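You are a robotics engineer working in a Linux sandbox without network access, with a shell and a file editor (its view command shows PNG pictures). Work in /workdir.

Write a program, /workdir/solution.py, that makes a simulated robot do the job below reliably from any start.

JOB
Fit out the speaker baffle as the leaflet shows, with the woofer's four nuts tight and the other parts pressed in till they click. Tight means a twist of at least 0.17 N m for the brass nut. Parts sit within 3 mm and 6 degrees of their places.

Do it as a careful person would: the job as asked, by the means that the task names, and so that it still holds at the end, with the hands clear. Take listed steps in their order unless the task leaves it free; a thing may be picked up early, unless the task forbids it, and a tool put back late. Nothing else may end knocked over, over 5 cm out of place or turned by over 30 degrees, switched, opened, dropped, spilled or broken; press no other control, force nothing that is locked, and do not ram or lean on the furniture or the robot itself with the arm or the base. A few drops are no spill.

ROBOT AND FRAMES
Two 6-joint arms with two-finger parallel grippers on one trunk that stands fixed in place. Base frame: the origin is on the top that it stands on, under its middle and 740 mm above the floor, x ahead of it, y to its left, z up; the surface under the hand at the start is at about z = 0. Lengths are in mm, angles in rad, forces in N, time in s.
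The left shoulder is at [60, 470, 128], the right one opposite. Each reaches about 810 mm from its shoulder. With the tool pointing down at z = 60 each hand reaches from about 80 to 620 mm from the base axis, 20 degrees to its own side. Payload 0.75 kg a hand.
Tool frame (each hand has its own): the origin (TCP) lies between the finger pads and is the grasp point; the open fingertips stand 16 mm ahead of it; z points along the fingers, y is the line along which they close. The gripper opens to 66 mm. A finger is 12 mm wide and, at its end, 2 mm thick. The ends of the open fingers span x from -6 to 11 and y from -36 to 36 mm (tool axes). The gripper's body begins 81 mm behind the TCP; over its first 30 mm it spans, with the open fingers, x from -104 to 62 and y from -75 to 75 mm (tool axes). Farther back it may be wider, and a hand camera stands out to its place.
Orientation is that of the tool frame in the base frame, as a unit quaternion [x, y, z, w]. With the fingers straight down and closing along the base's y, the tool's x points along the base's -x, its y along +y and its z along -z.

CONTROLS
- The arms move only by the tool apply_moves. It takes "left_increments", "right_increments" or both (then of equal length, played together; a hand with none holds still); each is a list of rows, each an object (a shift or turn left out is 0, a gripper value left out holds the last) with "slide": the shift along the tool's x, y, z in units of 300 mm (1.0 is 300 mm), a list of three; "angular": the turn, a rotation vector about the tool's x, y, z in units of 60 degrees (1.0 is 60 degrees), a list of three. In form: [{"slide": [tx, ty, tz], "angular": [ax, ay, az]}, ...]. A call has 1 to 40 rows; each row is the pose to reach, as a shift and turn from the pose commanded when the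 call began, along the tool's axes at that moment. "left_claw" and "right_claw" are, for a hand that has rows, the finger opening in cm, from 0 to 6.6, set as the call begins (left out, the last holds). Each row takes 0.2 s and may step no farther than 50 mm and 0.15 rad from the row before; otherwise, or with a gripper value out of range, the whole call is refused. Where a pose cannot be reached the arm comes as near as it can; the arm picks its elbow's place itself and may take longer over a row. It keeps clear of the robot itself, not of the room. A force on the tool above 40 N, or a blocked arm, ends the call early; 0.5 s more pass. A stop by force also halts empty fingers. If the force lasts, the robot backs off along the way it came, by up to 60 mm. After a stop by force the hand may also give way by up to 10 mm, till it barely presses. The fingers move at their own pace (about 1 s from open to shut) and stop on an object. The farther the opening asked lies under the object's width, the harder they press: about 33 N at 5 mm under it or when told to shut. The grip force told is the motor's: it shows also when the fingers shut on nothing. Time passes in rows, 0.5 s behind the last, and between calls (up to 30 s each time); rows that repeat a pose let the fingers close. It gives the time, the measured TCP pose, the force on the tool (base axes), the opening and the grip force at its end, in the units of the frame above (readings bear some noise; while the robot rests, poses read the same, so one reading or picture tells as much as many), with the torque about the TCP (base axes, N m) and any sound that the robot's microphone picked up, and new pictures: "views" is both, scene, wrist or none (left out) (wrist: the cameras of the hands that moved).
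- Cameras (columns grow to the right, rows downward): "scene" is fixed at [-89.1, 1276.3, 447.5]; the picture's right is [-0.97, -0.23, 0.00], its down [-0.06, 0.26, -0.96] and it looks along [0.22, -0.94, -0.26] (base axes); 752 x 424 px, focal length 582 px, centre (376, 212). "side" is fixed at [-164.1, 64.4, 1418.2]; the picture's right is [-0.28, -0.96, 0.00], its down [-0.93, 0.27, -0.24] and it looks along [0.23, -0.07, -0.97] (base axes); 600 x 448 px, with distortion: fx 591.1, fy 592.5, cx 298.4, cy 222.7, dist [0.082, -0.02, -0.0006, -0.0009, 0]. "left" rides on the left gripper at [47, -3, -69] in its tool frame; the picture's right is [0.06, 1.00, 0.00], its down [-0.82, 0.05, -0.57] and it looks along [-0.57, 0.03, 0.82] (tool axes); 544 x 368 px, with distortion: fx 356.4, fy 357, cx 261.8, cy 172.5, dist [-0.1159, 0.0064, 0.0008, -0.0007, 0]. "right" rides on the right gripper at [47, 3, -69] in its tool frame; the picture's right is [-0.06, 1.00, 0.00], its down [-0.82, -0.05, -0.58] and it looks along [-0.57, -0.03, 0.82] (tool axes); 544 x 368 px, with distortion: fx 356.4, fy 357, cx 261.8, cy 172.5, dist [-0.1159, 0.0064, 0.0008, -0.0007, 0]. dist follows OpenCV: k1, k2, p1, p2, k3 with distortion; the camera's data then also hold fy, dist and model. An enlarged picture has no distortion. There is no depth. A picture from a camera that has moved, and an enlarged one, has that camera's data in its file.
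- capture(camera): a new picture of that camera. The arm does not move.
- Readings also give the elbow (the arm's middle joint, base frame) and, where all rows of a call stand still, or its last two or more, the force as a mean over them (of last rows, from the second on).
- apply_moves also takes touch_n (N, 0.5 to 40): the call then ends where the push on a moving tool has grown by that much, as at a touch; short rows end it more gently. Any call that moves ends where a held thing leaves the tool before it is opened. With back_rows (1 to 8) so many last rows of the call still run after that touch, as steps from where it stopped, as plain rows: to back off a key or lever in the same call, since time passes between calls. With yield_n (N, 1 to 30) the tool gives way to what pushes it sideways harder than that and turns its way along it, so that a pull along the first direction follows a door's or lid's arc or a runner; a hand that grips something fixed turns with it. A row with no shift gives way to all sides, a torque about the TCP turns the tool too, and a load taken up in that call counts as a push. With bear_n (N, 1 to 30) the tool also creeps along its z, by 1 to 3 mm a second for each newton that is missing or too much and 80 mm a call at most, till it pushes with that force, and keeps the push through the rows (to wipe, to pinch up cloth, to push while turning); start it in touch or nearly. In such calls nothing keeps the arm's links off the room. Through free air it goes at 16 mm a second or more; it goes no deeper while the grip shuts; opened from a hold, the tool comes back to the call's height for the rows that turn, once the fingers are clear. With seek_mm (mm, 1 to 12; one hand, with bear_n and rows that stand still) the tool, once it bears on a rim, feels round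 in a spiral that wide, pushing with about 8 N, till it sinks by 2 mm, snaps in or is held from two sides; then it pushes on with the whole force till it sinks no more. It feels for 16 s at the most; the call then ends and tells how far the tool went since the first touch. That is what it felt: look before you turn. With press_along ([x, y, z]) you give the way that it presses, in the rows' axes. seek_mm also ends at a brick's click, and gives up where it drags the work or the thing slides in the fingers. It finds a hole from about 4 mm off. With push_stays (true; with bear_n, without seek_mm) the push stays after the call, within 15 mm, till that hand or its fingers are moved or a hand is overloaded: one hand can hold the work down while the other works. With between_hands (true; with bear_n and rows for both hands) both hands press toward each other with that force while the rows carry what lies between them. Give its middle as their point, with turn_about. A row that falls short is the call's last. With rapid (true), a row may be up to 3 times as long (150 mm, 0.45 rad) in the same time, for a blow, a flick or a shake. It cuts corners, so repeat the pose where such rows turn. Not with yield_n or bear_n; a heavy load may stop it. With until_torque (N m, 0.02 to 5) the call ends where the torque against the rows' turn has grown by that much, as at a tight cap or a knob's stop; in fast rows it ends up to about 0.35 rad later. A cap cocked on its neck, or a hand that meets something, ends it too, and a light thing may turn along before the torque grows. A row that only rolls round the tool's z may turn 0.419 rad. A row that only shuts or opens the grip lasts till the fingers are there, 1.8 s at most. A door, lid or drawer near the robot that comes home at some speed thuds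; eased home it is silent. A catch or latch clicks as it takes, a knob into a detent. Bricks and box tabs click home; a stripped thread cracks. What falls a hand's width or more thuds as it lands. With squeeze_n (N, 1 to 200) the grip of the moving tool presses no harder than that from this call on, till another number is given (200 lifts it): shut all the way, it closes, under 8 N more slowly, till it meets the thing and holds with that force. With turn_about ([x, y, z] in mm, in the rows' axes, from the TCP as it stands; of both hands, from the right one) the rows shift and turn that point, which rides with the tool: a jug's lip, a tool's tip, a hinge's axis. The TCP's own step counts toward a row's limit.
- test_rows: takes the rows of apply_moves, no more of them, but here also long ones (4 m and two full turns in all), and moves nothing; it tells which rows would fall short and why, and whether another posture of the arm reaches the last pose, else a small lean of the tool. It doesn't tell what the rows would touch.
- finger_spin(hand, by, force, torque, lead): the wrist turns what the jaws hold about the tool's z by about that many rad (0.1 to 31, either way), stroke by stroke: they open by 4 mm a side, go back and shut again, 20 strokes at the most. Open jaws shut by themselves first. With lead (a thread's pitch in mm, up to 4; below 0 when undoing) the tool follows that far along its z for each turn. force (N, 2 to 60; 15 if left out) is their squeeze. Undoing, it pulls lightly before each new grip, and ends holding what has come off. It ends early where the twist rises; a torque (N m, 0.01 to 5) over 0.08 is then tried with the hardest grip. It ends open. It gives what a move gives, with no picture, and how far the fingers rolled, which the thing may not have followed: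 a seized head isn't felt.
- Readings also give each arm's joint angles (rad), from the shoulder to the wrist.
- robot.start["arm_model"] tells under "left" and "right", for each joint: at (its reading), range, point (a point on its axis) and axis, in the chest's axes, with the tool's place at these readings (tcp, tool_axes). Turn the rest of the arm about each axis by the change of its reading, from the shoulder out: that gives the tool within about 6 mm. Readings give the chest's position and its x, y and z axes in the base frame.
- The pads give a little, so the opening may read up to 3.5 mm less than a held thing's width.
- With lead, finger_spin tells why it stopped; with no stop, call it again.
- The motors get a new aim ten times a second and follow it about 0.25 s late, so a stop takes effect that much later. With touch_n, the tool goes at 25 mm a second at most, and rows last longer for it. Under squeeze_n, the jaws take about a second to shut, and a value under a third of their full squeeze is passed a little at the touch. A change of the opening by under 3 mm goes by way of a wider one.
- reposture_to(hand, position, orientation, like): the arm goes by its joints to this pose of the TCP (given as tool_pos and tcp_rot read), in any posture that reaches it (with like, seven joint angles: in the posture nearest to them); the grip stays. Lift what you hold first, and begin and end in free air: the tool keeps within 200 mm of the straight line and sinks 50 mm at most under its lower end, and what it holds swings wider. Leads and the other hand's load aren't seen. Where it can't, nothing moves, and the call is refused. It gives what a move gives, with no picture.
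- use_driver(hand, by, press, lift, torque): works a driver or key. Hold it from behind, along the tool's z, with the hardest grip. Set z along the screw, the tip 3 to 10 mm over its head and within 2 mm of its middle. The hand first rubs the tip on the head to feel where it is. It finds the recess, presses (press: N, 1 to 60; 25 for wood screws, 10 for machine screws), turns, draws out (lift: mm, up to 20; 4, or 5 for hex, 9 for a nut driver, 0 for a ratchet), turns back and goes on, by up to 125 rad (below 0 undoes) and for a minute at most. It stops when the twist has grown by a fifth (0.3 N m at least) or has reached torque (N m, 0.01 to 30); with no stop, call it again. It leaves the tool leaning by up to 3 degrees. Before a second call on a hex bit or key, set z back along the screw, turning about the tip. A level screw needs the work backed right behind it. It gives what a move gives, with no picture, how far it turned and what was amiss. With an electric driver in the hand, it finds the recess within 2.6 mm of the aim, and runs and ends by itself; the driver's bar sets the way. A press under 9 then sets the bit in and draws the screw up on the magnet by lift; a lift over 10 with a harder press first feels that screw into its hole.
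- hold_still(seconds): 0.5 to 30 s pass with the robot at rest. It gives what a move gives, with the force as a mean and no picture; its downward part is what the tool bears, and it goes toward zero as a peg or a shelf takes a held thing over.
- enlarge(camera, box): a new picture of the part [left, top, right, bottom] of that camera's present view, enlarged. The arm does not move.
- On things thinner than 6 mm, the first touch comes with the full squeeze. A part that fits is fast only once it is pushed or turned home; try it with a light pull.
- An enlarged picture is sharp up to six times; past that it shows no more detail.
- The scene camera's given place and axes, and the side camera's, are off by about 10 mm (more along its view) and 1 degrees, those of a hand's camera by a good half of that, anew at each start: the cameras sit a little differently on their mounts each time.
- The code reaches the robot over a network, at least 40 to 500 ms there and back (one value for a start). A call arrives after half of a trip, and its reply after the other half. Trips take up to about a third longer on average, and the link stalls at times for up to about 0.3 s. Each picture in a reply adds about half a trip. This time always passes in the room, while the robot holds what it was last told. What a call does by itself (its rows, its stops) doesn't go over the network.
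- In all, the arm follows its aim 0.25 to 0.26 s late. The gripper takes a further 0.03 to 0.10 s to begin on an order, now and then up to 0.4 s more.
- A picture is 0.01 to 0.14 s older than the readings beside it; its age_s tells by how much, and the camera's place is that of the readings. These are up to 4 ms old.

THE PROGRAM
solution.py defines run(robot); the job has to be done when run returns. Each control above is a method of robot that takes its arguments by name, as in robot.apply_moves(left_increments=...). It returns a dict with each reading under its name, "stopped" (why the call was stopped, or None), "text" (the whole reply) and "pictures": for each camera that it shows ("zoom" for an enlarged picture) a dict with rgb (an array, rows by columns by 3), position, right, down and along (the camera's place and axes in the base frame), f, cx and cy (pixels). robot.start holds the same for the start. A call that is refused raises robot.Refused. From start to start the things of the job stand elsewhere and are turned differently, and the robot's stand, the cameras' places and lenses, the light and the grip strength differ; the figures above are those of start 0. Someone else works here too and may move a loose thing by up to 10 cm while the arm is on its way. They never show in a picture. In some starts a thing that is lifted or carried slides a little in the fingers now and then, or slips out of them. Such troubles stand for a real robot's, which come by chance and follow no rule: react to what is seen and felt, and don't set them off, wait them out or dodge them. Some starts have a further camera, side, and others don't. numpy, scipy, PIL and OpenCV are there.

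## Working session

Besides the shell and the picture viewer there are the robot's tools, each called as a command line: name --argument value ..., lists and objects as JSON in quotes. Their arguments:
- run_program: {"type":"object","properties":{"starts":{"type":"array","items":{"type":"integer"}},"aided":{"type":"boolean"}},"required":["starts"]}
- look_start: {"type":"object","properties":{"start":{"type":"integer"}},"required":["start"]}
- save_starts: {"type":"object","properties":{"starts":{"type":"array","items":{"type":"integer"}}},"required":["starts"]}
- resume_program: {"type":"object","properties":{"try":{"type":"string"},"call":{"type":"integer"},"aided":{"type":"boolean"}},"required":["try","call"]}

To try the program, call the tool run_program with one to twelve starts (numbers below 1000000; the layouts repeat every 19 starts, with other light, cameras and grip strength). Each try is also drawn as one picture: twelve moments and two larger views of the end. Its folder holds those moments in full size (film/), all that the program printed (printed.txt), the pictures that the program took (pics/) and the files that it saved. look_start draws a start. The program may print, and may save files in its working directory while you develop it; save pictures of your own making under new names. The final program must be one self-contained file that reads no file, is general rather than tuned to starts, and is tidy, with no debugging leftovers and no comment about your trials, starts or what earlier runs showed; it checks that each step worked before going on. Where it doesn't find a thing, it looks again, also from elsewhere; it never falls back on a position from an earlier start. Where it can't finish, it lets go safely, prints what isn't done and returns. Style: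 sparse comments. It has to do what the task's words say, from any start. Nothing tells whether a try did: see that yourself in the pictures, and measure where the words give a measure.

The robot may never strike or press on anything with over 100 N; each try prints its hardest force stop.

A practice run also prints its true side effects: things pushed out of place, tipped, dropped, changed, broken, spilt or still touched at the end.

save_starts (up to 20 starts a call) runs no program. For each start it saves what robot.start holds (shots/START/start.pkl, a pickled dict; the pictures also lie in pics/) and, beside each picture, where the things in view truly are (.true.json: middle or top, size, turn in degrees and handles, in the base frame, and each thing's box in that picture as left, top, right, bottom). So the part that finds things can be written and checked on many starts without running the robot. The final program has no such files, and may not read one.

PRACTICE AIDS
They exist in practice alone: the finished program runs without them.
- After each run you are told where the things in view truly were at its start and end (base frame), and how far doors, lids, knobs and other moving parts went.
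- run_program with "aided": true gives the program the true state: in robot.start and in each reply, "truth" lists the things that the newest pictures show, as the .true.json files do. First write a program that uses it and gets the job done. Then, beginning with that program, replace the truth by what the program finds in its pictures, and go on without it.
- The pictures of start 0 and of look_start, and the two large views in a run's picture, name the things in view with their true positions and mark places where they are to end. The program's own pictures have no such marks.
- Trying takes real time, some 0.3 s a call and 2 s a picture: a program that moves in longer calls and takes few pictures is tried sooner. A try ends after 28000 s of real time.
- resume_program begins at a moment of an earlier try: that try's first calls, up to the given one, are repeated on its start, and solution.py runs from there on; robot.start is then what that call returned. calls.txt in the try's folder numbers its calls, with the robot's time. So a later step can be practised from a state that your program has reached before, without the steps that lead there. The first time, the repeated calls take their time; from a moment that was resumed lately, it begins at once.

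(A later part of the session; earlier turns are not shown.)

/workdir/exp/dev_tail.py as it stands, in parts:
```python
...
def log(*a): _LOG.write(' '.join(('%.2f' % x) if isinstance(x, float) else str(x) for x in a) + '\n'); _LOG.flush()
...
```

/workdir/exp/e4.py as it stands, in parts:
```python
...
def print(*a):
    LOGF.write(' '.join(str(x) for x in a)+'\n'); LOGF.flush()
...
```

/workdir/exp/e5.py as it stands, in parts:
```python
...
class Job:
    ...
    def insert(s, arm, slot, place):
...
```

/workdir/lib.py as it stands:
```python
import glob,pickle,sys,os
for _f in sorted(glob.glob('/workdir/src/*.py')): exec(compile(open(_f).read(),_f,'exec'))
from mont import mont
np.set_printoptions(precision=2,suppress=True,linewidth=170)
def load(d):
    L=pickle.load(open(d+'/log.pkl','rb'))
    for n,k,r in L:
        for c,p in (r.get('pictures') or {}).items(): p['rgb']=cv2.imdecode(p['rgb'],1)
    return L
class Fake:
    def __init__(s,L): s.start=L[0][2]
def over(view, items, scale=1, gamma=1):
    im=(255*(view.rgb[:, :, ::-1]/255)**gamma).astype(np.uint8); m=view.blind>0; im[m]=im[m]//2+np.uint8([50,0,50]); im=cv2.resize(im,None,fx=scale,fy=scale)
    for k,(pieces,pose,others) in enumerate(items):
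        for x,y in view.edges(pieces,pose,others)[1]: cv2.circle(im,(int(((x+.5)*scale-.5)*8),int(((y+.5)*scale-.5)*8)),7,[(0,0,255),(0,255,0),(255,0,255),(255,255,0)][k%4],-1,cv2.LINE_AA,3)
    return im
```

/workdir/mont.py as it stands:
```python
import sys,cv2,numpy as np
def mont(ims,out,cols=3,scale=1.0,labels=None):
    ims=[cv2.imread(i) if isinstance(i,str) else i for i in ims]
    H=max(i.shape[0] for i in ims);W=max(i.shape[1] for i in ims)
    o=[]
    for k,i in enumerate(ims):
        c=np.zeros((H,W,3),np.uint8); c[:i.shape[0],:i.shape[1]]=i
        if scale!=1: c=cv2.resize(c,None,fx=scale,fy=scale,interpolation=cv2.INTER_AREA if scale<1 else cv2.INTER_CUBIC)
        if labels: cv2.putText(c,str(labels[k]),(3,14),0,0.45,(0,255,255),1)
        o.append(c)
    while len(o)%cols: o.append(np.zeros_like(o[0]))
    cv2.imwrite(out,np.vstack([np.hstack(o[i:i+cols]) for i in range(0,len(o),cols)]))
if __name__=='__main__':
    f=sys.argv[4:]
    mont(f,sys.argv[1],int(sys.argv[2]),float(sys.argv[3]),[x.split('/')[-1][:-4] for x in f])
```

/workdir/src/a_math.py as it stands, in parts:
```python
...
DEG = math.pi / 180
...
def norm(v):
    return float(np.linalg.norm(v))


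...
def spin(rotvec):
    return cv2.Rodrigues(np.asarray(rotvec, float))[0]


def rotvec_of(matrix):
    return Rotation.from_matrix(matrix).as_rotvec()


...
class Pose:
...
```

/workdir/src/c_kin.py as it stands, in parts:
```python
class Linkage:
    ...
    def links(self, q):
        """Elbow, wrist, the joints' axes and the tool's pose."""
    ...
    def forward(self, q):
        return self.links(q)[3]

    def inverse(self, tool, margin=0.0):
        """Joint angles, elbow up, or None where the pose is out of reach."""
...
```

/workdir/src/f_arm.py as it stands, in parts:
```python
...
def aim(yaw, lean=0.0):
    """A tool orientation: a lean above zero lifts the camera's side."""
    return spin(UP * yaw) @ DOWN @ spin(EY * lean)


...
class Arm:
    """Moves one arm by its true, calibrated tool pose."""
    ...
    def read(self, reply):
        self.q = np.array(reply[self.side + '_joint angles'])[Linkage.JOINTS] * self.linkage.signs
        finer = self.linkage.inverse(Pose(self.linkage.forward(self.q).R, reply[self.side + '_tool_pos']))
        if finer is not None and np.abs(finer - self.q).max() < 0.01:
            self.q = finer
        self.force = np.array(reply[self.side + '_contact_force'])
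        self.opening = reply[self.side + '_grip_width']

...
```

```bash
cd /workdir && for d in runs/009_*; do echo "== $d $(wc -l < $d/out.txt) $(grep -c FAILED $d/out.txt) $(grep -h 'final\|relay' $d/out.txt | awk '{print $1}' | tr '\n' ' ')"; done; sed -n 4,75p runs/009_start16/out.txt | cut -c1-170; grep -A14 "^resistor" runs/009_start15/out.txt | cut -c1-170
```

```text
== runs/009_start0 17 0 
== runs/009_start1 17 0 
== runs/009_start10 120 2 tweeter crossover large small resistor small large 
== runs/009_start11 17 0 
== runs/009_start12 191 0 woofer brass brass brass brass brass brass 
== runs/009_start15 120 2 port tweeter crossover large small resistor large 
== runs/009_start16 17 0 
== runs/009_start18 17 0 
== runs/009_start2 17 0 
== runs/009_start3 17 0 
== runs/009_start5 17 0 
== runs/009_start7 17 0 
    ~~~~~~^^^
  File "solution.py", line 1198, in survey
    s.go(arm, Pose(R, cam - R @ arm.eye.p)); pics.append((arm.q, s.robot.capture(camera=arm.side)['pictures'][arm.side]))
    ~~~~^^^^^^^^^^^^^^^^^^^^^^^^^^^^^^^^^^^
  File "solution.py", line 980, in go
    arm.travel(goal, level, rest=2, **args)
    ~~~~~~~~~~^^^^^^^^^^^^^^^^^^^^^^^^^^^^^
  File "solution.py", line 677, in travel
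    self.follow(path + (self.route(b, goal, 22) if b.p[2] > goal.p[2] + 1 else []), **args)
    ~~~~~~~~~~~^^^^^^^^^^^^^^^^^^^^^^^^^^^^^^^^^^^^^^^^^^^^^^^^^^^^^^^^^^^^^^^^^^^^^^^^^^^^
  File "solution.py", line 635, in follow
    raise Setback('the %s hand was stopped: %s' % (self.side, reply['stopped']))
<run_path>.Setback: the right hand was stopped: stopped in row 4 (right hand): the arm was blocked (hand on something outside); the commanded pose is now the measured one

resistor right final 2.65 lean 0.00 to [  0.  -75.1  11. ] tilt 0.00 t 335.00
 before grasp [ 0.6  0.4  0.1 -0.1  0.3  0.4] 0.02 132
FAILED resistor Setback('the resistor has moved')
 truth ([474.0, -417.0, 8.0], 90, -84.0)
 recognise small capacitor moved [-3.2 -4.5 -2.9] foot [ 458.3 -422.7    4.6] tilt 87.72 0.58 123
FAILED small capacitor Setback('no grasp for the small capacitor')
 truth ([216.0, -628.0, 17.0], 0, -10.0)
 recognise large capacitor moved [-6.3 -3.4 -0.3] foot [ 209.8 -631.4    0.1] tilt 0.29 0.79 196
large capacitor right final 1.42 lean 0.00 to [  0. -19.  11.] tilt 0.00 t 363.80
 before grasp [ 0.1  0.   0.5 -0.2 -0.  -0. ] 0.78 193
 gripped 20.50 of 22 [1.  0.8 0.5]
 in hand [-0.4 -0.1  0.3  0.3 -0.1  0. ] [ 1.7 -0.1 26.6] 0.74 106
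 carrier [ 0.9  0.5 -1.1] 0.72 453 0.83 152
 in hand [-0.   0.   0.2 -0.   0.1  0. ] [ 1.6 -0.1 26.7] 0.76 107
 carrier [-0.  -0.   0.4] 0.72 387 0.78 150
```

```bash
cd /workdir && sed -n 4,70p runs/009_start12/out.txt | cut -c1-175 | grep -v " back "; tail -30 runs/009_start12/out.txt | cut -c1-175| grep -v " back "
```

```text
 truth ([325.0, 95.0, 38.0], 0, -86.0)
 recognise woofer moved [-2.9 -0.8  2.1] foot [322.1  94.2  11.1] tilt 0.06 0.74 696
woofer left final 2.21 lean 12.00 to [-82.   0.  24.] tilt 0.00 t 98.60
 before grasp [ 1.3 -0.3  0.   0.  -0.1  0.2] 0.72 332
 gripped 55.50 of 54.60 [-0.  -0.9  1.4]
 in hand [-0.3  0.   0.1 -0.3 -0.2 -0.2] [10.6  0.  51.8] 0.64 236
 carrier [-4.5 -0.9  0.1] 0.87 64 0.87 64
 in hand [-0.3 -0.  -0.  -0.1 -0.4 -0.1] [10.3  0.  51.8] 0.64 234
 carrier [4.5 1.  0.7] 0.84 196 0.83 194
 hover [-0.5 -0.3 19.2] [-0.4  1.4 -7.1]
 lowered [0.  0.9 9.2] [ 1.1 -5.4 -2.3]
   pushed [0.7 0.3 0.2] [ 0.8 -5.8  5.3]
   press 6 t 123.40 [0.7 0.3 0.2] F [ 1.2 -4.3  1.8] Mz 0.02 w 55.50 28.20 q5 -0.19 
   press 12 t 126.40 [ 1.2 -0.8  0.3] F [ 0.5 -5.2  7.7] Mz 0.05 w 55.00 28.50 q5 -0.19 
   press 20 t 129.40 [ 1.8 -1.9  0.1] F [-2.   4.3 16.2] Mz -0.14 w 55.00 28.60 q5 -0.18 
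   press 30 t 132.50 [ 3.2 -4.2 -1.9] F [-4.9 11.2 26.2] Mz -0.06 w 55.20 28.90 q5 -0.18 
 carrier [-0.4 -1.1 -0.2] 0.74 984 0.76 467
 verify [-0.3  0.2  0.6] 0.09 0.65 truth ([266.0, -89.0, 62.0], 0, -90.0) ([265.0, -170.0, 29.0], -90.0)
 truth ([210.0, 30.0, 18.0], 0, -90.0)
 recognise brass nut moved [-2.5 -0.3  0.9] foot [207.5  29.7  10.4] tilt 0.03 0.81 142
brass nut right final 1.41 lean 0.00 to [-135.  -53.   31.] tilt 0.00 t 150.40
 before grasp [ 0.1 -0.1 -0.2 -0.5 -0.6  0. ] 0.77 141
 gripped 20.50 of 21.60 [-0.1 -0.1  0.6]
 in hand [-0.5 -0.1  0.1  0.1 -0.4 -0. ] [ 1.7 -0.1 19.2] 0.86 88
 carrier [0.1 0.3 1.1] 0.59 296 0.58 97
 in hand [-0.2 -0.   0.1  0.1 -0.3 -0. ] [ 1.5 -0.1 19.4] 0.80 88
 carrier [ 0.5 -0.2  0.8] 0.52 168 0.63 37
 hover [-1.1  0.1 12.3] [ 0.9  1.4 -2.9]
 lowered [ 0.5 -0.7  6.5] [0.3 1.9 3.2]
   pushed [0.1 0.8 1.5] [-1.5  1.   2.3]
   range -2.80 2.80 29
    truth ([212.0, -36.0, 52.0], -88.0, 0) ([265.0, -170.0, 29.0], -90.0)
   turn t 175.70 [-1.2  0.3 -1.8] F [-1.6  0.4  5.5] Mz 0.06 w 21.00 12.90 q5 2.79 
    truth ([212.0, -35.0, 49.0], 108.0, 0) ([265.0, -170.0, 29.0], -90.0)
   turn t 184.70 [-0.9  1.9 -2.9] F [-0.4 -0.1  1. ] Mz 0.02 w 21.40 11.30 q5 2.78 
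    truth ([212.0, -36.0, 48.0], 150.0, 0) ([265.0, -170.0, 29.0], -90.0)
   turn t 193.80 [-1.1  1.6 -3.4] F [-1.4 -0.2 -1.5] Mz 0.00 w 20.90 10.60 q5 2.79 
    truth ([212.0, -36.0, 48.0], -163.0, 0) ([265.0, -170.0, 29.0], -90.0)
   turn t 202.80 [-1.1  1.7 -4. ] F [-3.  -1.8 -0.2] Mz 0.01 w 21.30 9.80 q5 2.77 
    truth ([212.0, -36.0, 47.0], -122.0, 0) ([265.0, -171.0, 29.0], -90.0)
   turn t 211.90 [-0.9  1.2 -4.5] F [-0.1  3.   2.3] Mz 0.06 w 20.50 9.80 q5 2.77 
    truth ([212.0, -36.0, 46.0], -71.0, 0) ([265.0, -171.0, 29.0], -90.0)
   turn t 221.10 [-1.2  2.3 -5. ] F [0.3 3.2 0.3] Mz -0.01 w 20.70 10.80 q5 2.77 
    truth ([212.0, -36.0, 46.0], -10.0, 0) ([265.0, -171.0, 29.0], -90.0)
   turn t 230.00 [-1.4  1.5 -5.2] F [-2.4 -2.3  0. ] Mz 0.00 w 20.40 10.40 q5 2.78 
    truth ([212.0, -36.0, 45.0], 47.0, 0) ([265.0, -171.0, 29.0], -90.0)
   turn t 240.10 [-8.2  6.4 -4.3] F [-2.   0.   0.3] Mz -0.01 w 17.60 10.30 q5 2.17 stopped in row 18 (right hand): the torque grew by the amount asked;=
    truth ([212.0, -38.0, 44.0], -136.0, 0) ([265.0, -173.0, 29.0], -90.0)
   total 41.11
    truth ([212.0, -38.0, 44.0], -136.0, 0) ([265.0, -173.0, 29.0], -90.0)
   tight 0.20 t 248.00 [ 0.1 -0.8 -4.5] F [1.3 2.5 2.5] Mz -0.06 w 20.30 29.20 q5 0.42 stopped in row 13 (right hand): the torque grew by the amount asked;=
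    truth ([215.0, -34.0, 44.0], -143.0, 0) ([266.0, -170.0, 29.0], -91.0)
   relax t 249.90 [ 0.3 -0.9 -4.6] F [0.2 1.  0.2] Mz 0.00 w 29.30 0.10 q5 0.27 
   tight 0.30 t 258.00 [-2.9 -0.7 -4.7] F [-0.8 -0.4  4.1] Mz -0.31 w 20.30 29.30 q5 0.80 stopped in row 21 (right hand): the torque grew by the amount asked;=
    truth ([215.0, -34.0, 44.0], -152.0, 0) ([266.0, -169.0, 29.0], -91.0)
   relax t 259.90 [-2.1 -0.9 -4.8] F [ 0.8  0.7 -0.8] Mz -0.01 w 29.50 0.00 q5 0.64 
 carrier [ 2.4  1.2 -0.6] 0.57 388 0.69 138
 verify [ 0.6 -0.4 -4.8] 1.04 0.72 truth ([215.0, -34.0, 44.0], 0, -152.0) ([266.0, -169.0, 29.0], -91.0)
 truth ([178.0, 185.0, 18.0], 0, -75.0)
 recognise brass nut moved [-0.6 -1.6  0. ] foot [177.4 183.4   9.5] tilt 0.04 0.83 142
   turn t 555.00 [ 0.8  1.6 -3.9] F [-0.2  0.9  3.8] Mz 0.01 w 21.20 9.80 q5 2.78 
   turn t 563.90 [ 0.9  1.7 -4.3] F [-1.  -1.1  0.6] Mz -0.02 w 21.00 10.00 q5 2.77 
   turn t 572.60 [ 1.2  2.2 -5.4] F [1.9 2.9 0. ] Mz -0.02 w 20.90 10.30 q5 2.78 
   turn t 581.50 [ 0.9  1.6 -5.7] F [-0.5 -0.4 -0.7] Mz 0.01 w 21.50 10.30 q5 2.78 
   turn t 590.20 [ 0.7  1.3 -6.4] F [-1.7 -2.2  0.3] Mz -0.03 w 21.00 10.10 q5 2.78 
   turn t 599.10 [ 0.9  0.8 -6.1] F [-2.2 -1.7 -0.1] Mz 0.07 w 21.20 10.10 q5 2.78 
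   turn t 606.70 [-3.5 -4.7 -6.3] F [-2.7 -5.1  0.3] Mz -0.07 w 20.70 9.30 q5 0.01 stopped in row 12 (right hand): the torque grew by the amount asked;=
   total 39.53
    truth ([321.0, -142.0, 44.0], 22.0, 0) ([268.0, -170.0, 29.0], -91.0)
   tight 0.20 t 609.40 [-3.6 -4.7 -6.4] F [-0.8 -2.2 -0.9] Mz -0.14 w 20.10 28.50 q5 0.05 stopped in row 8 (right hand): the torque grew by the amount asked;=
    truth ([321.0, -142.0, 44.0], 19.0, 0) ([268.0, -170.0, 29.0], -91.0)
   relax t 611.30 [-3.3 -4.8 -6.3] F [0.2 1.3 0.1] Mz 0.07 w 29.30 0.10 q5 -0.11 
   tight 0.30 t 616.60 [-4.7 -4.7 -6.3] F [-1.4 -2.2  0.4] Mz -0.15 w 19.90 28.50 q5 0.17 stopped in row 14 (right hand): the torque grew by the amount asked;=
    truth ([321.0, -142.0, 44.0], 11.0, 0) ([268.0, -170.0, 29.0], -91.0)
   relax t 618.50 [-4.4 -4.8 -6.2] F [-0.7 -1.4 -0.9] Mz 0.04 w 29.20 0.00 q5 0.01 
   tight 0.45 t 626.40 [-8.2 -3.  -6.3] F [-1.1 -2.   0. ] Mz -0.11 w 19.20 29.10 q5 0.63 stopped in row 23 (right hand): the torque grew by the amount asked;=
    truth ([321.0, -142.0, 44.0], 0.0, 0) ([268.0, -170.0, 29.0], -91.0)
   relax t 628.20 [-7.9 -3.2 -6.2] F [-1.9 -0.6 -0.8] Mz 0.03 w 28.90 0.00 q5 0.47 
   tight 0.70 t 635.90 [-13.8   3.4  -6.3] F [-5.   3.  -0.1] Mz 0.24 w 11.30 29.20 q5 1.34 
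    truth ([323.0, -144.0, 44.0], -6.0, 0) ([269.0, -171.0, 29.0], -92.0)
   relax t 637.80 [-7.9 -1.7 -6.3] F [-0.2  0.8  0.4] Mz 0.04 w 29.40 0.00 q5 1.22 
 carrier [ 1.6 -3.2  0.3] 0.72 264 0.81 115
 verify [ 0.1  0.4 -3.8] 0.91 0.62 truth ([323.0, -144.0, 44.0], 0, -6.0) ([269.0, -171.0, 29.0], -92.0)
```

```bash
cd /workdir && cat > tmp/k3.py <<'E'
import sys; sys.path.insert(0,'/workdir')
from lib import *
import lib; lib.trace=lambda *a:0
X=[];Y=[]
for d in ['runs/009_start10','runs/009_start15','runs/009_start12','runs/010_start5']:
    L=pickle.load(open(d+'/log.pkl','rb')); A={s:Arm(Fake(L),s) for s in('left','right')}; C={s:A[s].linkage.forward(A[s].q) for s in A}; ok={s:True for s in A}
    for n,k,r in L[1:]:
        if n!='apply_moves': continue
        s='left' if 'left_increments' in k else 'right'; a=A[s]; a.read(r); row=k[s+'_increments'][-1]
        C[s]=C[s]@Pose(spin(np.array(row['angular'])*60*DEG),np.array(row['slide'])*300)
        if 'short by' in r['text'] and d.endswith('10'): print(txt:=[l for l in r['text'].split('\n') if 'short' in l][0][:400])
        if 'now the measured' in r['text']: C[s]=a.linkage.forward(a.q); ok[s]=True; continue
        if 'bear_n' in k or 'short by' in r['text']: ok[s]=False
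        qc=a.linkage.inverse(C[s])
        if not ok[s] or qc is None: continue
        e,w,ax,T=a.linkage.links(a.q); P=[a.linkage.shoulder]*2+[e,w,w,w]
        tau=np.array([ax[i]@(np.cross(T.p-P[i],r[s+'_contact_force'])/1000+r[s+'_moment']) for i in range(6)])
        X.append(qc-a.q);Y.append(tau)
X=np.array(X);Y=np.array(Y); print(len(X), 'crank',a.linkage.crank,a.linkage.upper,a.linkage.fore,a.linkage.hand)
for i in range(6):
    m=np.abs(X[:,i])<.06; c=np.polyfit(X[m,i],Y[m,i],1); print(i,c,np.corrcoef(X[m,i],Y[m,i])[0,1],np.percentile(X[:,i],[2,25,75,98])*1e3,np.percentile(Y[:,i],[2,25,75,98]))
for r in (450,500,520,540,555,570,585):
    print(r,[None if (q:=a.linkage.inverse(Pose(aim(0,l*DEG),a.linkage.shoulder*(1,1,0)+(r,0,60)))) is None else round(q[2],2) for l in(0,12,24,-12)])
E
python3 tmp/k3.py
```

```text
right hand out of reach, approached as far as the arm can: row 34 (row 34: the arm would meet the robot's body; short by 12.0 mm and 0.017 rad)
right hand out of reach, approached as far as the arm can: row 1 (row 1: the arm would meet the robot's body; short by 17.0 mm and 0.035 rad)
right hand out of reach, approached as far as the arm can: row 1 (row 1: the arm would meet the robot's body; short by 6.0 mm and 0.017 rad)
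right hand out of reach, approached as far as the arm can: row 1 (row 1: the arm would meet the robot's body; short by 7.0 mm and 0.017 rad)
right hand out of reach, approached as far as the arm can: row 1 (row 1: the arm would meet the robot's body; short by 8.0 mm and 0.017 rad)
right hand out of reach, approached as far as the arm can: row 1 (row 1: the arm would meet the robot's body; short by 7.0 mm and 0.017 rad)
right hand out of reach, approached as far as the arm can: row 1 (row 1: the arm would meet the robot's body; short by 6.0 mm and 0.017 rad)
right hand out of reach, approached as far as the arm can: row 1 (row 1: the arm would meet the robot's body; short by 8.0 mm and 0.017 rad)
right hand out of reach, approached as far as the arm can: row 1 (row 1: the arm would meet the robot's body; short by 8.0 mm and 0.017 rad)
right hand out of reach, approached as far as the arm can: row 1 (row 1: the arm would meet the robot's body; short by 8.0 mm and 0.017 rad)
right hand out of reach, approached as far as the arm can: row 1 (row 1: the arm would meet the robot's body; short by 7.0 mm and 0.017 rad)
421 crank 0.19589504086886822 305.89745013647956 300.0414804656183 199.81851766040103
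0 [-8.24  0.05] -0.19351324771548686 [-15.81  -2.67   4.36  15.13] [-0.49 -0.09  0.15  0.63]
1 [-30.37  -0.25] -0.47660485861513946 [-44.73 -19.05   8.69  20.07] [-3.68 -0.5   0.44  1.62]
2 [-68.08  -0.23] -0.516811317153086 [-21.65  -6.7    6.16  16.19] [-2.54 -1.19  0.76  2.35]
3 [-0.22  0.02] -0.017399127493356707 [-22.91  -7.53   6.04  16.62] [-0.24 -0.06  0.08  0.3 ]
4 [-9.94 -0.04] -0.08992898999092776 [-13.87  -4.11   4.36  13.42] [-1.65 -0.42  0.32  1.57]
5 [-0.33 -0.  ] -0.1600294555368612 [-19.77  -3.97  11.03  44.28] [-0.06 -0.02  0.01  0.05]
450 [np.float64(1.57), np.float64(1.35), np.float64(1.11), np.float64(1.77)]
500 [np.float64(1.29), np.float64(1.01), np.float64(0.62), np.float64(1.53)]
520 [np.float64(1.16), np.float64(0.83), None, np.float64(1.42)]
540 [np.float64(1.01), np.float64(0.57), None, np.float64(1.31)]
555 [np.float64(0.88), None, None, np.float64(1.21)]
570 [np.float64(0.72), None, None, np.float64(1.11)]
585 [np.float64(0.48), None, None, np.float64(1.0)]
```

```bash
cd /workdir && cat > tmp/k3.py <<'E'
import sys; sys.path.insert(0,'/workdir')
from lib import *
import lib; lib.trace=lambda *a:0
for ds in (['runs/009_start10'],['runs/009_start15'],['runs/009_start12']):
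  X=[];Y=[]
  for d in ds:
    L=pickle.load(open(d+'/log.pkl','rb')); A={s:Arm(Fake(L),s) for s in('left','right')}; prev={}
    for n,k,r in L[1:]:
        if n!='apply_moves': continue
        s='left' if 'left_increments' in k else 'right'; a=A[s]; q0=a.q; a.read(r); row=k[s+'_increments'][-1]; P=Pose(spin(np.array(row['angular'])*60*DEG),np.array(row['slide'])*300)
        e,w,ax,T=a.linkage.links(a.q); O=[a.linkage.shoulder]*2+[e,w,w,w]
        tau=np.array([ax[i]@(np.cross(T.p-O[i],r[s+'_contact_force'])/1000+r[s+'_moment']) for i in range(6)])
        if s in prev and norm(P.p)<20 and norm(rotvec_of(P.R))<.1 and 'bear_n' not in k and not r['stopped'] and 'short' not in r['text']:
            qc=a.linkage.inverse(a.linkage.forward(q0)@P)
            if qc is not None: X.append(qc-a.q); Y.append(tau-prev[s])
        prev[s]=tau
  X=np.array(X);Y=np.array(Y); print(len(X))
  for i in range(6): print(' ',i,np.polyfit(X[:,i],Y[:,i],1),round(np.corrcoef(X[:,i],Y[:,i])[0,1],2),np.percentile(X[:,i],[2,98])*1e3)
E
python3 tmp/k3.py
```

```text
58
  0 [-46.3    0.02] -0.53 [-7.96  8.03]
  1 [-41.23   0.07] -0.26 [-31.07  29.97]
  2 [-171.05   -0.16] -0.74 [-17.4   20.92]
  3 [-18.77   0.  ] -0.34 [-10.57   7.5 ]
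  4 [-24.27   0.02] -0.18 [-12.1   11.29]
  5 [-0.51  0.  ] -0.06 [-9.12 11.59]
52
  0 [-29.59   0.04] -0.43 [-8.06  5.23]
  1 [-41.17  -0.13] -0.32 [-31.22  33.47]
  2 [-164.58   -0.12] -0.87 [-17.7   20.44]
  3 [-5.06  0.03] -0.12 [-7.57  8.97]
  4 [-30.55   0.03] -0.26 [-17.33  16.86]
  5 [-1.9   0.01] -0.25 [-13.14   9.42]
52
  0 [-36.71   0.04] -0.41 [-8.89  7.29]
  1 [-10.5    0.05] -0.06 [-32.    33.48]
  2 [-93.05  -0.04] -0.49 [-22.25  24.39]
  3 [-1.2   0.02] -0.03 [-5.65  8.32]
  4 [20.33 -0.  ] 0.12 [-14.65  14.65]
  5 [-0.77 -0.01] -0.12 [-11.69   7.43]
```

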